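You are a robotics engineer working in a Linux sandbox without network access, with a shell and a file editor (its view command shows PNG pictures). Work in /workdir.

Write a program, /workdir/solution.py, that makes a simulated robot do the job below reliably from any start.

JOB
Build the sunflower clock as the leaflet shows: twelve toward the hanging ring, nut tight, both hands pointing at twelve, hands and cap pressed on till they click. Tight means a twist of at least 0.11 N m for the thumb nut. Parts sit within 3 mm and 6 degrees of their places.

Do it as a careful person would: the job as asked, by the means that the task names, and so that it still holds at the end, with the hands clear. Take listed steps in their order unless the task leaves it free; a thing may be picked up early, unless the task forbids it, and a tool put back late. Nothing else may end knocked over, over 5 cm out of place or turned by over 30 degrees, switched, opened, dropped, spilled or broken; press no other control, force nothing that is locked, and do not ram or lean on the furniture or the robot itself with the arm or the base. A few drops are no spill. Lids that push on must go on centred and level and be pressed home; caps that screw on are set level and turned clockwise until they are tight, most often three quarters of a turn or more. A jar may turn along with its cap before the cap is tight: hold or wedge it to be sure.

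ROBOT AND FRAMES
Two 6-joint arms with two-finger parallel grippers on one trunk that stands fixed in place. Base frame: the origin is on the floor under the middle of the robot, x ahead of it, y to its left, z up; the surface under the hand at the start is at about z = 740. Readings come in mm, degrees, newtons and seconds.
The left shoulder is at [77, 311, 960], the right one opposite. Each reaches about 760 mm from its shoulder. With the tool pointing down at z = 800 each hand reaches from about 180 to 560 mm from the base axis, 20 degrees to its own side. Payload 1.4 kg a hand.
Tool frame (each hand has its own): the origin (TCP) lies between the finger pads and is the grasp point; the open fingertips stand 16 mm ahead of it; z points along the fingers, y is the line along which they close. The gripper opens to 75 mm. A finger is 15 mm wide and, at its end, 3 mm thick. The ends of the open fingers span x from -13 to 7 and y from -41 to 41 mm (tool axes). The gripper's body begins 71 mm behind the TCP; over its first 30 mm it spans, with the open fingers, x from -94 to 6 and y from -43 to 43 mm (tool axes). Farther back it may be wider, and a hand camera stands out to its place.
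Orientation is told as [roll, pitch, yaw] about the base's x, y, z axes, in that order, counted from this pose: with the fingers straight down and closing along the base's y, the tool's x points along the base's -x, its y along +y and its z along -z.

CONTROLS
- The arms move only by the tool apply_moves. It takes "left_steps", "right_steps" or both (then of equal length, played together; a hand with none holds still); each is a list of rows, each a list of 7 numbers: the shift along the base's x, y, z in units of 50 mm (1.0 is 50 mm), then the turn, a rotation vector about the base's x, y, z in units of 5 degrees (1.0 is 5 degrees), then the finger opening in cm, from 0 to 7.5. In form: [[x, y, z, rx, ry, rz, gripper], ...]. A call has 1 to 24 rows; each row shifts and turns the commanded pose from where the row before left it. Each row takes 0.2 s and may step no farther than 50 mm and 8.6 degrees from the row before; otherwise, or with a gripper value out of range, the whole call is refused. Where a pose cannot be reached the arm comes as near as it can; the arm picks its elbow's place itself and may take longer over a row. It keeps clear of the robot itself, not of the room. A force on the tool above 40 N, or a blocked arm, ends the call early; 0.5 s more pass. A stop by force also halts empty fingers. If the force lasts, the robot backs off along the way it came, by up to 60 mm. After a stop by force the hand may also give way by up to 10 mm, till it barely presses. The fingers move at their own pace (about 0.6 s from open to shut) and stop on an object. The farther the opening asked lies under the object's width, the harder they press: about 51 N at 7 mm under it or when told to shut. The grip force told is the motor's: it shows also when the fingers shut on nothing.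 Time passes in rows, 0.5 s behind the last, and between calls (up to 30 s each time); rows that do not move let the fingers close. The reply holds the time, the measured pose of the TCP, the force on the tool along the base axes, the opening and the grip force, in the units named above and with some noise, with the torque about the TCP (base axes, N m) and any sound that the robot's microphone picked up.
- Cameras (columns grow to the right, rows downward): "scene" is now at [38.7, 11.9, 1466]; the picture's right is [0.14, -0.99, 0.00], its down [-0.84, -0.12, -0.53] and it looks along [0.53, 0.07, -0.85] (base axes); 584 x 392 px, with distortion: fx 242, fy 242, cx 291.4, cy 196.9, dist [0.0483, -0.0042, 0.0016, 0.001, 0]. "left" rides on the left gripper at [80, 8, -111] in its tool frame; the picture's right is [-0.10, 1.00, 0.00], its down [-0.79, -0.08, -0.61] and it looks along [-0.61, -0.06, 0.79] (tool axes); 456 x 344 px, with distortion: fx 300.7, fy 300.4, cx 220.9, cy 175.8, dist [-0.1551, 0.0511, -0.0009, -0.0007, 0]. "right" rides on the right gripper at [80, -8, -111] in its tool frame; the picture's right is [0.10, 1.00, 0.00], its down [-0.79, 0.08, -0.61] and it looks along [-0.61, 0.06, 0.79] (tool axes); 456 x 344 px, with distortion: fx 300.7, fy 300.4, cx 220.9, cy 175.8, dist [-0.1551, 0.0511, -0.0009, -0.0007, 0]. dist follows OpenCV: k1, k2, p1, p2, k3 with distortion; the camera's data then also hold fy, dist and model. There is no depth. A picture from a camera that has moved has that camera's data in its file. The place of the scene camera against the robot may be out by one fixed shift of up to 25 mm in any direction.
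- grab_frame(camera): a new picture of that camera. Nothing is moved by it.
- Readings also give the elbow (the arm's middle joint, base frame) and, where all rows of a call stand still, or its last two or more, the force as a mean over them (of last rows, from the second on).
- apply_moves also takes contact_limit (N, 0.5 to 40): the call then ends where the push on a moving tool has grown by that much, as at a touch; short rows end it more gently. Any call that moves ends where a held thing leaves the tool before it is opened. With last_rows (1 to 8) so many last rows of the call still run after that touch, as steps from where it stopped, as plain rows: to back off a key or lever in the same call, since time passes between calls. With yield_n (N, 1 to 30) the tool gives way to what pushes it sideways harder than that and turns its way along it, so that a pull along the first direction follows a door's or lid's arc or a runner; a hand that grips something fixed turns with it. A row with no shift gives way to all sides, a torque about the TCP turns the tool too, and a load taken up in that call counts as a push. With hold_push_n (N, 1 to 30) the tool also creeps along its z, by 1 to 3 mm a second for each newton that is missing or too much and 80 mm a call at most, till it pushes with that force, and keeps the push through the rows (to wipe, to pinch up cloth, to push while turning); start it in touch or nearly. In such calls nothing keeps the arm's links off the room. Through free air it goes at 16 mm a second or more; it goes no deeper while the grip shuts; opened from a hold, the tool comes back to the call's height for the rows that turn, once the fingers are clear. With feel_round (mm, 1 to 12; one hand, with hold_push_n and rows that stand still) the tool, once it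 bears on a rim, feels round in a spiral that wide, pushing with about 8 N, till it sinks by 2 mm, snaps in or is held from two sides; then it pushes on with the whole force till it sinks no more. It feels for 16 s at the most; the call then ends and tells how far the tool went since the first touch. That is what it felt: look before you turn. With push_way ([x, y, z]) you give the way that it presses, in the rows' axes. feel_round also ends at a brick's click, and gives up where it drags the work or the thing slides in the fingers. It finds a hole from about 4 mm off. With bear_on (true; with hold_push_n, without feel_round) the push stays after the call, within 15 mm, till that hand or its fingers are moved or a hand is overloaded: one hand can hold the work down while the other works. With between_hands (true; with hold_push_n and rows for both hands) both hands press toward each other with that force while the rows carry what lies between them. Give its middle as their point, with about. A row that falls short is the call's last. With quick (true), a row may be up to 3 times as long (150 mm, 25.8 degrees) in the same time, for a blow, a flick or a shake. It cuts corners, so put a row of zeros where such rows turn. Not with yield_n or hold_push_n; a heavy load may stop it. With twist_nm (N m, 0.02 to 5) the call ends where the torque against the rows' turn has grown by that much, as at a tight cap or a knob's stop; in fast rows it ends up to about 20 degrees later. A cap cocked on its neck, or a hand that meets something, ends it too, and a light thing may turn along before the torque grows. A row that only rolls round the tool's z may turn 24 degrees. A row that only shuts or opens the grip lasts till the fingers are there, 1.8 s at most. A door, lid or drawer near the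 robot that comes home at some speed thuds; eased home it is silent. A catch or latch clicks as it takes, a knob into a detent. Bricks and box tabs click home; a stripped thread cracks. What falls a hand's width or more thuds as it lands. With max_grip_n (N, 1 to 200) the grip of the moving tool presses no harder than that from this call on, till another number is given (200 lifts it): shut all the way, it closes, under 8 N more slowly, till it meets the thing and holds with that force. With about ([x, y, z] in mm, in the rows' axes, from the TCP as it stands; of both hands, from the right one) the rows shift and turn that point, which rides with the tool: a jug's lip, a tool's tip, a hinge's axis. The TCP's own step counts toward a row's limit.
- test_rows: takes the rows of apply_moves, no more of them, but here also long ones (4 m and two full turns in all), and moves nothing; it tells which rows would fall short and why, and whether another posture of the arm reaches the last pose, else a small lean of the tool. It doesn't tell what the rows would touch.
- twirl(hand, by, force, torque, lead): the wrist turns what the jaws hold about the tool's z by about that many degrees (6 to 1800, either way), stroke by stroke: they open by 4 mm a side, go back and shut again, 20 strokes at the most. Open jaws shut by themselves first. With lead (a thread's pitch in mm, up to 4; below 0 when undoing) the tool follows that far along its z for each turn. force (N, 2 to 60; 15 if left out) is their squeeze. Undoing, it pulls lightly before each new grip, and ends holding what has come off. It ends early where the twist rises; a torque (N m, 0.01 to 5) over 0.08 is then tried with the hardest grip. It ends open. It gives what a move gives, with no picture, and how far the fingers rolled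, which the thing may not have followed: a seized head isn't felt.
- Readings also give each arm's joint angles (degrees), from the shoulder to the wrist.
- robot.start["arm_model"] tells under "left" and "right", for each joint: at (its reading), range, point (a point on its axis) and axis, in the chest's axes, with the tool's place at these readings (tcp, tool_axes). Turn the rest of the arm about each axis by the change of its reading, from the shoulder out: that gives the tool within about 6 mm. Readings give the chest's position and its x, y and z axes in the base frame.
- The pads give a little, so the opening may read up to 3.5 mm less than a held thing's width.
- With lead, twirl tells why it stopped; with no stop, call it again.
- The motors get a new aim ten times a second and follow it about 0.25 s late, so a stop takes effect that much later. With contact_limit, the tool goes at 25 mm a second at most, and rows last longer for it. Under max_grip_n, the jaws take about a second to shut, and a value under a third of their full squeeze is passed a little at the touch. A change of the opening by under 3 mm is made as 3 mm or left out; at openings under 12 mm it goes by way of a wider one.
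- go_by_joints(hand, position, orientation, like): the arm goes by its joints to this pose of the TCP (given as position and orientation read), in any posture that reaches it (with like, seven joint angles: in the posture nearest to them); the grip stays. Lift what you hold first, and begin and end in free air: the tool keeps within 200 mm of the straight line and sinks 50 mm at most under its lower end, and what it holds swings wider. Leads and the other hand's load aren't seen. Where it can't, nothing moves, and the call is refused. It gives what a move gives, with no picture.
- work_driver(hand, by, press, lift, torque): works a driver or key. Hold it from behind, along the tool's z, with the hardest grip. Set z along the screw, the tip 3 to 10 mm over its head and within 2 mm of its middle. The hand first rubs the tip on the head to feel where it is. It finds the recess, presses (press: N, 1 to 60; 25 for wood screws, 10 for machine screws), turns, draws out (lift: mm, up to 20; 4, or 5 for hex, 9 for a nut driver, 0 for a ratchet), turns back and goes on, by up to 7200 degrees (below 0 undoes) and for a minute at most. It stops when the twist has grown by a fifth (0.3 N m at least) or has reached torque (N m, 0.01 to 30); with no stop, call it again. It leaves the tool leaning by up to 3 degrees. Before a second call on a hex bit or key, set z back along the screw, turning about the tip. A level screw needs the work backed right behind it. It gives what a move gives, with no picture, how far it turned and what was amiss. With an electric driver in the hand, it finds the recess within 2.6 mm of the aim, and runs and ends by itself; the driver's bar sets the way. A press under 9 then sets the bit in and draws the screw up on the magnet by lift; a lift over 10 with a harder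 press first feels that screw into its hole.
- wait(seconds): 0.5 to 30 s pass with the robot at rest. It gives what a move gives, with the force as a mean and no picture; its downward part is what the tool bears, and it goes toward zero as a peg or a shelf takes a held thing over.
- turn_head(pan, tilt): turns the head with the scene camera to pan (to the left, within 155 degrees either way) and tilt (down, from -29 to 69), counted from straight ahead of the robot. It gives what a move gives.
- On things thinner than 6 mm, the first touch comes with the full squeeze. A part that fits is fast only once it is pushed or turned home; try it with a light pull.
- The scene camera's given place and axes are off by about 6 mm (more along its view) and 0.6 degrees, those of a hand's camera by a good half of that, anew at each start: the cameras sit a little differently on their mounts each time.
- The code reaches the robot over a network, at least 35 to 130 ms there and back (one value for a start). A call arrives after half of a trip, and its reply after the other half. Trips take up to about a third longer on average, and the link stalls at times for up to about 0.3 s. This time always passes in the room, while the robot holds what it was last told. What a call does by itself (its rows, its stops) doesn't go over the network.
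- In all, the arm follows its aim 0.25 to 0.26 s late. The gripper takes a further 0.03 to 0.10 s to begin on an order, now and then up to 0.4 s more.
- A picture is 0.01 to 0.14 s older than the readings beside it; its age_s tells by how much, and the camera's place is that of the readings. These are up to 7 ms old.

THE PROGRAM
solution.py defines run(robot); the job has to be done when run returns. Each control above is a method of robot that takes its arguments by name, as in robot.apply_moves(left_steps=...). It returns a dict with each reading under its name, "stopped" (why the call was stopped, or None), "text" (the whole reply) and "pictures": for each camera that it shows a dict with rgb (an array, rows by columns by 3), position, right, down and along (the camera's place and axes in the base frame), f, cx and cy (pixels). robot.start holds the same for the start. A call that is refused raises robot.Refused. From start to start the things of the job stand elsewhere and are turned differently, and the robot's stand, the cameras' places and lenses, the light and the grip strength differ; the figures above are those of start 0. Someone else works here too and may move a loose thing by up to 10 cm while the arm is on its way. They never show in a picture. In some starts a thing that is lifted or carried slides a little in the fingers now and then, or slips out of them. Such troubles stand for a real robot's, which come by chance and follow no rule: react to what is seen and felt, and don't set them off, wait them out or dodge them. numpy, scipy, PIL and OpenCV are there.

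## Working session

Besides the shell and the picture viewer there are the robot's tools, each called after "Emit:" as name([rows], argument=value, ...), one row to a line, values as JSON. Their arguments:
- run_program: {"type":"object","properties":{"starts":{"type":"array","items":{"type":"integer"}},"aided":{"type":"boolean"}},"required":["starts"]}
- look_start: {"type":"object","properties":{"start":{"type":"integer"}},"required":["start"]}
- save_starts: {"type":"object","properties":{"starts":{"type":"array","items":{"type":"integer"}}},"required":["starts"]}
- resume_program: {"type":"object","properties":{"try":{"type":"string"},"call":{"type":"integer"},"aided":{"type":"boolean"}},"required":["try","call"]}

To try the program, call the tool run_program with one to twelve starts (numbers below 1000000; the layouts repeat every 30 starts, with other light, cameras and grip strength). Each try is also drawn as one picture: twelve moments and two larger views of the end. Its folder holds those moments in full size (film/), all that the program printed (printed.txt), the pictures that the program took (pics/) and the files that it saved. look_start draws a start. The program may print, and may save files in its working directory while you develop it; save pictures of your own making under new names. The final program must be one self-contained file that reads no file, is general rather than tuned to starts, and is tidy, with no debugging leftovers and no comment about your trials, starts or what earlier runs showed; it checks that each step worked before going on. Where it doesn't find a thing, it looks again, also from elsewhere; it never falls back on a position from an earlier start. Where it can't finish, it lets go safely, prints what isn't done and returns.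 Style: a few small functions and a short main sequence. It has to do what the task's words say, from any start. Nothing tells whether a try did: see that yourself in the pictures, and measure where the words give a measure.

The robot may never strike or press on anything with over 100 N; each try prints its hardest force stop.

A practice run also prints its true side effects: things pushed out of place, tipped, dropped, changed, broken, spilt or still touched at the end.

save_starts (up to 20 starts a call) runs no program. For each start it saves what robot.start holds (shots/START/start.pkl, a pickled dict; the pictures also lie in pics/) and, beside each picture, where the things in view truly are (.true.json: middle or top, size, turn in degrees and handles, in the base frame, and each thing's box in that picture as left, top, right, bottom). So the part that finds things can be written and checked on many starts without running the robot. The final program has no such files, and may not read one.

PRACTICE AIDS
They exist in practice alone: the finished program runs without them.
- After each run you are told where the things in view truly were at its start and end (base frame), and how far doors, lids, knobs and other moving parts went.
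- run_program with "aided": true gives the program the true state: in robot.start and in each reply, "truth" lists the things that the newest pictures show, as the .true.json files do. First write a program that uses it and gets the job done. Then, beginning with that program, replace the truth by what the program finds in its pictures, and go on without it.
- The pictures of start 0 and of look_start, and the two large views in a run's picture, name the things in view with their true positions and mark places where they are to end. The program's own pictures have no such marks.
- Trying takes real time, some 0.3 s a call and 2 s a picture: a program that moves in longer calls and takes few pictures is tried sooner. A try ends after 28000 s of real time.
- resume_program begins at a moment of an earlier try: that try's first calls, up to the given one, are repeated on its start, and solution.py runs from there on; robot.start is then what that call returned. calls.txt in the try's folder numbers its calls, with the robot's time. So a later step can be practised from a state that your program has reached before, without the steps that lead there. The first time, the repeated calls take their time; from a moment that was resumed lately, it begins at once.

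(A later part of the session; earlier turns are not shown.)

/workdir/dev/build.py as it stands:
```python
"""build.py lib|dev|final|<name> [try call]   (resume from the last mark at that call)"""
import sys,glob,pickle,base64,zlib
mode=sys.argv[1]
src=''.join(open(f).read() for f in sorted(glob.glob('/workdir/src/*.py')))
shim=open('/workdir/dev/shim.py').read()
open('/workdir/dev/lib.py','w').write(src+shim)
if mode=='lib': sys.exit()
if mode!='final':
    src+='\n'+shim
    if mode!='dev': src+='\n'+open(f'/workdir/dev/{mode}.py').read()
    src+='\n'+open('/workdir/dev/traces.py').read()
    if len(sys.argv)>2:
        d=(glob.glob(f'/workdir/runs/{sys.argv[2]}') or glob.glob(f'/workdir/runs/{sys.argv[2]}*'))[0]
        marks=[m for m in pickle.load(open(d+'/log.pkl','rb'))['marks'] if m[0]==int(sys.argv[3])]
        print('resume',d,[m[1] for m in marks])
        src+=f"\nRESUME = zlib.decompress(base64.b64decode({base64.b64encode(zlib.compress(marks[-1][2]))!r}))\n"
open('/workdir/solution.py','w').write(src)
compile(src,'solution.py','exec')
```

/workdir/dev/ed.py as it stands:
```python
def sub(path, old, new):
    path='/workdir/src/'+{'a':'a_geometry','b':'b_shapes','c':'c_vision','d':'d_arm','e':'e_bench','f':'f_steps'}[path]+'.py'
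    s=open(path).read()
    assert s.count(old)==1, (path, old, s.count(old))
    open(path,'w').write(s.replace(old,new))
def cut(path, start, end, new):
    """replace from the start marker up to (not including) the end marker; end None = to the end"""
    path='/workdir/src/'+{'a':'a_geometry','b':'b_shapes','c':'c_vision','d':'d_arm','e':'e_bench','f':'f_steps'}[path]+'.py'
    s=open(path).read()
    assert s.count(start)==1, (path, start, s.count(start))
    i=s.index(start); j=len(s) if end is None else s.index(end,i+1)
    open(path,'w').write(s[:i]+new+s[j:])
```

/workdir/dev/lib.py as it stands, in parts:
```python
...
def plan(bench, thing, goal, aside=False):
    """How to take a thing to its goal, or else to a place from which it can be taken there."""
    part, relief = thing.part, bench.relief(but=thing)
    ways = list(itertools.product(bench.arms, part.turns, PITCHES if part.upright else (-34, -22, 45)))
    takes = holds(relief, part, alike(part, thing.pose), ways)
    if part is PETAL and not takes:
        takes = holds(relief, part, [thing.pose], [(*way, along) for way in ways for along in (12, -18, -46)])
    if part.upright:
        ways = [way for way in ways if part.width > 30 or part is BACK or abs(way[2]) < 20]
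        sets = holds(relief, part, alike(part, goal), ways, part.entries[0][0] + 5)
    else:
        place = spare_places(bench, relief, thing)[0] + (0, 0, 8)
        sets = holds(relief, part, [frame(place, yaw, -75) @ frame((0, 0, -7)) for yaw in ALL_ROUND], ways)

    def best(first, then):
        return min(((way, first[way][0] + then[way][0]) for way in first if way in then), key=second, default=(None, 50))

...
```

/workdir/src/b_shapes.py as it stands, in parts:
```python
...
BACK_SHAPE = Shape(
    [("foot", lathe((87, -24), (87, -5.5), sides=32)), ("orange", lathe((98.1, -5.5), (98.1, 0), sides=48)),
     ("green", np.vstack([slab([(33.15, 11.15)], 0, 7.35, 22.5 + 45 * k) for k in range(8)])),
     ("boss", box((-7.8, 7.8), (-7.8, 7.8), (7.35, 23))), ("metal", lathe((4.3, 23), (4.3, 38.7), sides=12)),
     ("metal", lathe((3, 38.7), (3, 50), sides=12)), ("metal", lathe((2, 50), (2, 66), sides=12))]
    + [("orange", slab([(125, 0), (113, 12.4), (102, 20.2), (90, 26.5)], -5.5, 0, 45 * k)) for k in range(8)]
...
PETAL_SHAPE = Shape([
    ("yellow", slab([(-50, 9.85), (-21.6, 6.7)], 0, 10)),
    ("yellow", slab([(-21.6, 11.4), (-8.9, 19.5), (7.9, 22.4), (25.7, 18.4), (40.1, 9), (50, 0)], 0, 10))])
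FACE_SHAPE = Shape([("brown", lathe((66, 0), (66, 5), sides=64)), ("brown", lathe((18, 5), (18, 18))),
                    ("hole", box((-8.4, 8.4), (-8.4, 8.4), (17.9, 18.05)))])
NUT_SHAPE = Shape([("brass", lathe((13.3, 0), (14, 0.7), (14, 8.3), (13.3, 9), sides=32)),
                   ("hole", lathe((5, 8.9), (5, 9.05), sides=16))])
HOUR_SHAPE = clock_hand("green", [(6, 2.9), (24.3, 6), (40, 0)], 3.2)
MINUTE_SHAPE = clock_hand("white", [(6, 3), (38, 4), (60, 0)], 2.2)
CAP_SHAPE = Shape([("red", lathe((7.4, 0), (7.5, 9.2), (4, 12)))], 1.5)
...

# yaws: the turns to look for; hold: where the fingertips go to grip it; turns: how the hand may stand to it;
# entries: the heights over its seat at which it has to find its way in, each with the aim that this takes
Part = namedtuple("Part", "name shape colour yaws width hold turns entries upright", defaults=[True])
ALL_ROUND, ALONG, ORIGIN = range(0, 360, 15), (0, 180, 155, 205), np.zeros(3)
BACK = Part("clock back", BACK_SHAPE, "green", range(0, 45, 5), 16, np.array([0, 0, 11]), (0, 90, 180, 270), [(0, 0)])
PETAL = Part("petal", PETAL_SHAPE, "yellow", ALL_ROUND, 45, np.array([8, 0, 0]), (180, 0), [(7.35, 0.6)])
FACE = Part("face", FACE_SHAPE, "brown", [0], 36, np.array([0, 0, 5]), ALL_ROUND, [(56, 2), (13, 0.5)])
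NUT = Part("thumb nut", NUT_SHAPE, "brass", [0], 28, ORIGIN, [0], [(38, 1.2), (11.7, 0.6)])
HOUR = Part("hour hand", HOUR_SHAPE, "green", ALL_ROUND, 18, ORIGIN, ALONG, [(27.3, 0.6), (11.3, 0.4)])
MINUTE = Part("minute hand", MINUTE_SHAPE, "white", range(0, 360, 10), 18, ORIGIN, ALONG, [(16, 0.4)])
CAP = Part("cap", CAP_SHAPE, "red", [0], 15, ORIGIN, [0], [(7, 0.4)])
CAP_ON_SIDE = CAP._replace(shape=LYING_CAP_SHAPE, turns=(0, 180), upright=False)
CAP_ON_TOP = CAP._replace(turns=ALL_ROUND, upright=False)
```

```bash
cd /workdir/dev && python3 - <<'E'
from ed import *
cut('b','# yaws: the turns','CAP_ON_SIDE =','''# yaws: the turns to look for; hold: where the fingertips go to grip it; turns: how the hand may stand to it;
# lean: how far the hand may lean as it sets it;
# entries: the heights over its seat at which it has to find its way in, each with the aim that this takes
Part = namedtuple("Part", "name shape colour yaws width hold turns lean entries upright", defaults=[True])
ALL_ROUND, SQUARE, ALONG, ORIGIN = range(0, 360, 15), (0, 90, 180, 270), (0, 180, 155, 205), np.zeros(3)
BACK = Part("clock back", BACK_SHAPE, "green", range(0, 45, 5), 16, (0, 0, 11), SQUARE, 45, [(0, 0)])
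PETAL = Part("petal", PETAL_SHAPE, "yellow", ALL_ROUND, 45, (8, 0, 0), (180, 0), 30, [(7.35, 0.6)])
FACE = Part("face", FACE_SHAPE, "brown", [0], 36, (0, 0, 5), ALL_ROUND, 45, [(56, 2), (13, 0.5)])
NUT = Part("thumb nut", NUT_SHAPE, "brass", [0], 28, ORIGIN, [0], 20, [(38, 1.2), (11.7, 0.6)])
HOUR = Part("hour hand", HOUR_SHAPE, "green", ALL_ROUND, 18, ORIGIN, ALONG, 20, [(27.3, 0.6), (11.3, 0.4)])
MINUTE = Part("minute hand", MINUTE_SHAPE, "white", range(0, 360, 10), 18, ORIGIN, ALONG, 20, [(16, 0.4)])
CAP = Part("cap", CAP_SHAPE, "red", [0], 15, ORIGIN, [0], 20, [(7, 0.4)])
''')
sub('e','''[way for way in ways if part.width > 30 or part is BACK or abs(way[2]) < 20]''','''[way for way in ways if abs(way[2]) < part.lean]''')
E
python3 build.py lib; (python3 mock.py 0 1 2 3 4 5 6 7 8 9 10 11 12 13 14 > /tmp/m1.txt 2>&1 &  python3 mock.py 15 16 17 18 19 20 21 22 23 24 25 26 27 28 29 > /tmp/m2.txt 2>&1; wait); cat /tmp/m1.txt /tmp/m2.txt | sed 's/|fac.*//'; python3 build.py dev 036_start44 409
```

```text
0 2 *r10|clo l16|r24>338o|r24>23o|l16 l10>68o|l11 l10>112i|l10>158i|D l10>202o|D l3>248i|l40 l24>292o
1 4 *r10|*r10|clo l24|r24>338o|l16 l24>23o|l10>68i|l10>112i|D l10>158i|D l10>202i|D l3>248i|l33 l24>292o
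2 3 *r10|clo l16|r20 r24>336o|l10 l24>22o|l17 l10>66o|l10>112i|l40 l10>156i|D l10>202o|D l10 l16>246o|D l24>292o
3 3 *r28|*r10|clo l24|r24>338o|r10>292i|l24>23o|l10>68i|l10>112i|D l10 l10>158i|D l10>202o|l40 l16>248o
4 4 *l37|*l17|*r10|clo l24|r24>338o|r10>292i|l10 l24>23o|l10>68i|D l10>112i|l33 l10>158i|D l10>202i|D l24>248o
5 4 *r10|*r10|clo l24|r24>338o|l10 l24>23o|l10>68o|l10>112i|D l10 l10>158i|l21 l10>202i|D l3>248i|D l33 l24>292o
6 3 *cap l10|clo l33|r11 r24>338o|r10>292i|l14 l24>23o|l10>68i|D l10 l10>112i|l16>158i|D l10>202i|l40 l16>248o
7 3 *l17|*r10|clo l24|r24>338o|r10>292i|l15 l24>23o|l18 l10>68i|l10>112i|D l10 l10>158i|D l10>202i|D l33 l16>248o
8 2 *r10|*r10|clo l24|r24>338o|l10 l24>23o|l10>68i|l10>112i|D l10 l10>158i|l24>202i|l40 l16>248o|l40 l24>292o
9 4 *r8|*r10|clo l24|r24>338o|l10 l24>23o|l10>68o|l10>112i|D l10 l10>158i|D l16>202o|D l3>248i|D l24>292o
10 3 *r10|clo l24|r24>338o|r12 r10>292i|l11 l24>23o|l17 l10>68i|D l10 l10>112i|l28 l10>158i|D l10>202i|D l16>248o
11 3 *l10|*r10|clo l24|l24>338o|r10>292i|l24>23o|l10 l10>68o|l16>112i|D l10>158i|D l10>202o|D l10 l16>248o
12 3 *r16|clo l24|r24>338o|r10>292o|l24>23o|l10>68i|D l10 l10>112i|l33 l10>158i|l40 l10>202i|D l40 l16>248o
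13 3 *r16|clo l24|r10 r24>338o|r10>292o|l17 l24>23o|l10>68o|D l10 l10>112i|l24>158i|D l10>202i|l33 l16>248o
14 3 *r11|*r10|*fac r33|clo l16|l24>338o|l24>23o|l10>68i|l3>112i|l3>158i|D l10>202i|l40 l16>248o|D l40 l24>292o
15 4 *r15|*fac r24|clo l24|r10 r24>338o|l10 l24>23o|l10>68i|l10>112i|l10>158i|D l10>202o|D l3>248i|D l24>292o
16 3 *l28|clo l33|r17 r24>338o|r22 r10>292i|l28 l24>23o|l10>68o|D l10 l10>112i|l16>158i|D l10>202o|D l24>248o
17 4 *r10|*r10|clo l24|r24>338o|r10>292o|l10 l24>23o|l10>68i|D l10 l10>112i|l24 l10>158i|D l10>202i|D l16 l16>248o
18 4 *l17|*r10|clo l16|r24>338o|r10>292i|l8 l24>23o|l10>68o|D l10 l10>112i|l28 l10>158i|D l10>202i|D D l16>248o
19 3 *r10|clo l24|r18 r24>336o|r10>292i|l10 l24>22o|l10>66i|l24 l10>112i|D l16 l10>156i|D l10>202o|D l33 l10>246o
20 4 *l10|*r10|clo l24|r24>338o|l16 l24>23o|l10>68i|l10>112i|D l10 l10>158i|D l10>202i|D l16 l16>248o|D l33 l24>292o
21 3 *r11|clo l24|r24>338o|r10>292o|l3 l24>23o|l10>68i|D l10 l10>112i|l24 l10>158i|D l10>202i|D l16 l16>248o
22 1 *r9|clo l16|r20 r24>336o|r10>290i|l24>21o|l18 l10>66o|l10>110i|l10>156i|l40 l10>200i|D l24 l10>246o
23 4 *r10|*r10|clo l16|r24>338o|l24>24o|l10>68i|l10 l10>114i|D l10>159i|D l10>204i|l33 l16>248o|D l24 l24>294o
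24 3 *r8|clo l24|r24>338o|r10>292i|l10 l24>23o|l10>68o|D l10>112i|D l10>158i|l33 l10>202i|l40 l16>248o
25 3 *l16|*r10|clo l24|r24>338o|r10>292i|l16 l24>23o|l10>68o|D l10 l10>112i|l16>158i|D l24 l10>202i|D l24>248o
26 2 *r11|*r10|clo l16|l24>336o|l16>22o|l10>66o|l10>112i|l10>156i|l16>202o|D l3>246i|D l16 l24>292o
27 3 *r10|clo l24|r24>338o|r10>292i|l24>23o|l10>68o|D l10>112i|D l10>158i|D l10>202i|D l24>248o
28 4 *D l10|*r10|clo l16|l24>336o|l16>22o|l10>66o|l10>112i|l10>156i|l3>202i|D l3>246i|D l10 l24>292o
29 3 *r10|*r10|clo l24|r24>338o|r10>294o|l28 l24>24o|l10>69o|l10 l10>114i|D l10>158i|D l10>204i|D D l10 l16>248o
resume /workdir/runs/036_start44 ['set_petal', 'shift_clock']
```

```bash
cd /workdir && ls && wc -l src/* && cat build.py && ls runs | tail -20
```

```text
dev
pics
runs
shots
solution.py
src
start0
  136 src/a_geometry.py
  117 src/b_shapes.py
  270 src/c_vision.py
  199 src/d_arm.py
  416 src/e_bench.py
  391 src/f_steps.py
 1529 totalcat: build.py: No such file or directory
```

```bash
cd /workdir && cat src/a_geometry.py src/b_shapes.py
```

```text
"""Builds the sunflower clock: petals, face, thumb nut, hour hand, minute hand, cap.

Lengths are in mm and angles in degrees; a pose is a 4 x 4 matrix in the base frame.
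"""
import contextlib
import functools
import itertools
from collections import namedtuple
from operator import itemgetter

import cv2
import numpy as np
from numpy.linalg import inv, norm
from scipy.ndimage import gaussian_filter1d
from scipy.spatial import ConvexHull
from scipy.spatial.transform import Rotation

TABLE, BOARD = 740.0, 749.0
SIDES = {"left": 1, "right": -1}
second = itemgetter(1)


class Missed(Exception):
    """A step did not work out as it should."""


# ---------------------------------------------------------------- poses and joints

def frame(place=(0, 0, 0), yaw=0.0, pitch=0.0, roll=0.0):
    cy, cp, cr = np.cos(np.radians([yaw, pitch, roll]))
    sy, sp, sr = np.sin(np.radians([yaw, pitch, roll]))
    return np.array([[cy * cp, cy * sp * sr - sy * cr, cy * sp * cr + sy * sr, place[0]],
                     [sy * cp, sy * sp * sr + cy * cr, sy * sp * cr - cy * sr, place[1]],
                     [-sp, cp * sr, cp * cr, place[2]], [0, 0, 0, 1]])


FLIP = frame(pitch=180)
TIP = np.array([2.0, 0, 16])  # middle of the fingertips in the tool frame


def carry(pose, points):
    return np.asarray(points) @ pose[:3, :3].T + pose[:3, 3]


def raised(pose, height):
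    return frame((0, 0, height)) @ pose


def level(pose, height):
    return frame((*pose[:2, 3], height), heading(pose))


def unit(vectors):
    return vectors / norm(vectors, axis=-1, keepdims=True)


def wrap(angle, period=360):
    return (angle + period / 2) % period - period / 2


def bearing(vector):
    return np.degrees(np.arctan2(vector[1], vector[0]))


def heading(pose):
    return bearing(pose[:2, 0])


def tilt(pose):
    return np.degrees(np.arccos(np.clip(pose[2, 2], -1, 1)))


def apart(a, b):
    return norm(a[:2, 3] - b[:2, 3])


def nudge(pose, change):
    """The pose shifted and turned (rotation vector) along its own axes."""
    step = frame(change[:3])
    step[:3, :3] = Rotation.from_rotvec(change[3:], degrees=True).as_matrix()
    return pose @ step


def gap(a, b):
    """The change that nudges pose a into pose b."""
    step = inv(a) @ b
    return np.r_[step[:3, 3], Rotation.from_matrix(step[:3, :3]).as_rotvec(degrees=True)]


def between(a, b, share):
    return nudge(a, share * gap(a, b))


def swung(pose, pivot, place):
    """The pose turned about a pivot till it lies in line with a place."""
    turn = frame(pivot)
    turn[:3, :3] = Rotation.align_vectors([place - pivot], [pose[:3, 3] - pivot])[0].as_matrix()
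    return turn @ frame(-pivot) @ pose


def shoulder(side):
    return np.array([60.0, 300 * SIDES[side], 960])


def tool_pose(side, q):
    """Joints: swing, shoulder, elbow, wrist pitch, wrist roll, spin."""
    return (frame(shoulder(side), q[0]) @ frame((20, 0, 0), pitch=q[1]) @ frame((0, 0, 264), pitch=q[2] - 90)
            @ frame((245, 0, 60), pitch=q[3] - 90) @ frame((0, 0, -74), roll=q[4]) @ frame(yaw=q[5])
            @ frame((-44, 0, -166.3)) @ FLIP)


def joints_for(side, pose):
    """The joints that give a tool pose. The arm is never quite stretched: it falls short instead."""
    wrist = carry(pose, (-44, 0, -166.3)) - shoulder(side)
    swing = bearing(wrist)
    turn = frame(yaw=-swing) @ pose @ FLIP
    pitch = np.arctan2(turn[0, 2], turn[2, 2])
    roll, spin = -np.arcsin(turn[1, 2]), np.arctan2(turn[1, 0], turn[1, 1])
    fore, up = np.hypot(245, 60), wrist[2] + 74 * np.cos(pitch)
    out = min(norm(wrist[:2]) - 20 + 74 * np.sin(pitch), np.sqrt(max(501 ** 2 - up ** 2, 0)))
    bend = np.arccos(np.clip((out ** 2 + up ** 2 - 264 ** 2 - fore ** 2) / (2 * 264 * fore), -1, 1))
    lift = np.arctan2(out, up) - np.arctan2(fore * np.sin(bend), 264 + fore * np.cos(bend))
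    elbow = bend + np.arctan2(60, 245)
    return np.r_[swing, np.degrees([lift, elbow, pitch - lift - elbow + np.pi, roll, spin])]


def joint_margin(q):
    """How many degrees the joint nearest to its limit has left."""
    return min(q[1] + 20, q[2] - 43, 160 - q[2], 85 - abs(q[3]), 80 - abs(q[4]), 112 - abs(q[5]))


def rates(function, at):
    """The Jacobian of a function."""
    base = function(at)
    return np.column_stack([(function(at + 1e-3 * e) - base) * 1e3 for e in np.eye(len(at))])



# ---------------------------------------------------------------- shapes of the parts

class Shape:
    """A body made of convex solids, each given as (colour, corner points)."""

    def __init__(self, solids, spacing=2.0):
        self.solids = solids
        self.colours = np.array([colour for colour, _ in solids])
        self.points = np.vstack([points for _, points in solids])
        self.radius = norm(self.points, axis=1).max()
        hulls = [ConvexHull(points) for _, points in solids]
        planes = [np.unique(hull.equations.round(5), axis=0) for hull in hulls]
        self.first = np.cumsum([0] + [len(p) for p in planes[:-1]])
        self.planes = np.vstack(planes).astype(np.float32)
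        self.marks = np.array([[*mark, k] for k, hull in enumerate(hulls) for mark in edge_marks(hull, spacing)])

    def cast(self, eye, rays):
        """Distance and colour of the first solid that each ray meets, in the shape's own axes."""
        normals = self.planes[:, :3]
        slope = rays.astype(np.float32) @ normals.T
        slope[slope == 0] = 1e-9
        reach = -(normals @ eye + self.planes[:, 3]).astype(np.float32) / slope
        enter = np.maximum.reduceat(np.where(slope < 0, reach, 0), self.first, axis=1)
        leave = np.minimum.reduceat(np.where(slope > 0, reach, np.inf), self.first, axis=1)
        enter[enter >= leave] = np.inf
        return enter.min(1), self.colours[enter.argmin(1)]


def edge_marks(hull, spacing):
    """Points along a solid's edges, each with the edge's direction and its two faces' normals."""
    for i, neighbours in enumerate(hull.neighbors):
        for j in neighbours[neighbours > i]:
            one, other = hull.equations[[i, j], :3]
            if one @ other < 0.9999:
                a, b = hull.points[np.intersect1d(hull.simplices[i], hull.simplices[j])]
                count = max(1, round(norm(b - a) / spacing))
                for share in (np.arange(count) + 0.5) / count:
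                    yield [*(a + share * (b - a)), *unit(b - a), *one, *other]


def slab(half_outline, low, high, yaw=0.0):
    """A prism whose outline is mirrored in its x axis."""
    corners = [(x, y * s, z) for x, y in half_outline for s in (1, -1) for z in (low, high)]
    return carry(frame(yaw=yaw), np.unique(corners, axis=0))


def box(*ranges):
    return np.array(list(itertools.product(*ranges)), float)


def lathe(*profile, sides=24):
    angles = np.arange(sides) * 2 * np.pi / sides
    return np.array([(r * np.cos(a), r * np.sin(a), z) for r, z in profile for a in angles])


def clock_hand(colour, blade, bore):
    return Shape([(colour, lathe((9, 0), (9, 8.5), (8.5, 9))), (colour, slab(blade, 0, 3)),
                  ("hole", lathe((bore, 8.9), (bore, 9.05), sides=12))], 1.5)


@functools.cache
def fingers(opening):
    levels = [(16, -2, 0, 3.0), (-10.5, -27, 0.4, 7.5), (-55, -69, 22, 26)]
    solids = []
    for s in (1, -1):
        rings = [[(x, s * (opening / 2 + y), z) for x, y in ((far, inner), (6, inner), (6, outer), (far, inner + 1))]
                 for z, far, inner, outer in levels]
        solids += [("dark", np.array(rings[0] + rings[1])), ("dark", np.array(rings[1] + rings[2]))]
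    return Shape(solids)


PALM = Shape([("palm", box((-94, 10), (-70, 70), (-110, -60)))], 50)
TRAY = Shape([("grey", box((-170, 170), (-420, 420), (TABLE - BOARD, 0)))], 8)
ROUND_TRAY = Shape([("leaflet", box((180, 400), (-235, 235), (0, 300))),
                    ("counter", box((-400, 400), (-900, -585), (0, 220)))], 500)
STAND = Shape([("stand", box((0, 172), (-700, 700), (0, 895)))], 500)

# The clock's origin is the middle of the star's top, with x toward the hanging ring.
STAR = BOARD + 24
RING = np.array([135.0, 0, -3])
SLOTS = [frame(yaw=22.5 + 45 * k) @ frame((85, 0, 0)) for k in range(8)]
FACE_SEAT, NUT_SEAT, HOUR_SEAT, MINUTE_SEAT, CAP_SEAT = (frame((0, 0, z)) for z in (10, 28, 38.7, 50, 59))
BACK_SHAPE = Shape(
    [("foot", lathe((87, -24), (87, -5.5), sides=32)), ("orange", lathe((98.1, -5.5), (98.1, 0), sides=48)),
     ("green", np.vstack([slab([(33.15, 11.15)], 0, 7.35, 22.5 + 45 * k) for k in range(8)])),
     ("boss", box((-7.8, 7.8), (-7.8, 7.8), (7.35, 23))), ("metal", lathe((4.3, 23), (4.3, 38.7), sides=12)),
     ("metal", lathe((3, 38.7), (3, 50), sides=12)), ("metal", lathe((2, 50), (2, 66), sides=12))]
    + [("orange", slab([(125, 0), (113, 12.4), (102, 20.2), (90, 26.5)], -5.5, 0, 45 * k)) for k in range(8)]
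    + [("green", slab([(34.9, 2.4), (59.15, 16.07)], 0, 7.35, 45 * k)) for k in range(8)], 2.5)
PETAL_SHAPE = Shape([
    ("yellow", slab([(-50, 9.85), (-21.6, 6.7)], 0, 10)),
    ("yellow", slab([(-21.6, 11.4), (-8.9, 19.5), (7.9, 22.4), (25.7, 18.4), (40.1, 9), (50, 0)], 0, 10))])
FACE_SHAPE = Shape([("brown", lathe((66, 0), (66, 5), sides=64)), ("brown", lathe((18, 5), (18, 18))),
                    ("hole", box((-8.4, 8.4), (-8.4, 8.4), (17.9, 18.05)))])
NUT_SHAPE = Shape([("brass", lathe((13.3, 0), (14, 0.7), (14, 8.3), (13.3, 9), sides=32)),
                   ("hole", lathe((5, 8.9), (5, 9.05), sides=16))])
HOUR_SHAPE = clock_hand("green", [(6, 2.9), (24.3, 6), (40, 0)], 3.2)
MINUTE_SHAPE = clock_hand("white", [(6, 3), (38, 4), (60, 0)], 2.2)
CAP_SHAPE = Shape([("red", lathe((7.4, 0), (7.5, 9.2), (4, 12)))], 1.5)
LYING_CAP_SHAPE = Shape([("red", carry(frame((-6, 0, 7.5), pitch=90), CAP_SHAPE.points))], 1.5)

# yaws: the turns to look for; hold: where the fingertips go to grip it; turns: how the hand may stand to it;
# lean: how far the hand may lean as it sets it;
# entries: the heights over its seat at which it has to find its way in, each with the aim that this takes
Part = namedtuple("Part", "name shape colour yaws width hold turns lean entries upright", defaults=[True])
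ALL_ROUND, SQUARE, ALONG, ORIGIN = range(0, 360, 15), (0, 90, 180, 270), (0, 180, 155, 205), np.zeros(3)
BACK = Part("clock back", BACK_SHAPE, "green", range(0, 45, 5), 16, (0, 0, 11), SQUARE, 45, [(0, 0)])
PETAL = Part("petal", PETAL_SHAPE, "yellow", ALL_ROUND, 45, (8, 0, 0), (180, 0), 30, [(7.35, 0.6)])
FACE = Part("face", FACE_SHAPE, "brown", [0], 36, (0, 0, 5), ALL_ROUND, 45, [(56, 2), (13, 0.5)])
NUT = Part("thumb nut", NUT_SHAPE, "brass", [0], 28, ORIGIN, [0], 20, [(38, 1.2), (11.7, 0.6)])
HOUR = Part("hour hand", HOUR_SHAPE, "green", ALL_ROUND, 18, ORIGIN, ALONG, 20, [(27.3, 0.6), (11.3, 0.4)])
MINUTE = Part("minute hand", MINUTE_SHAPE, "white", range(0, 360, 10), 18, ORIGIN, ALONG, 20, [(16, 0.4)])
CAP = Part("cap", CAP_SHAPE, "red", [0], 15, ORIGIN, [0], 20, [(7, 0.4)])
CAP_ON_SIDE = CAP._replace(shape=LYING_CAP_SHAPE, turns=(0, 180), upright=False)
CAP_ON_TOP = CAP._replace(turns=ALL_ROUND, upright=False)
```

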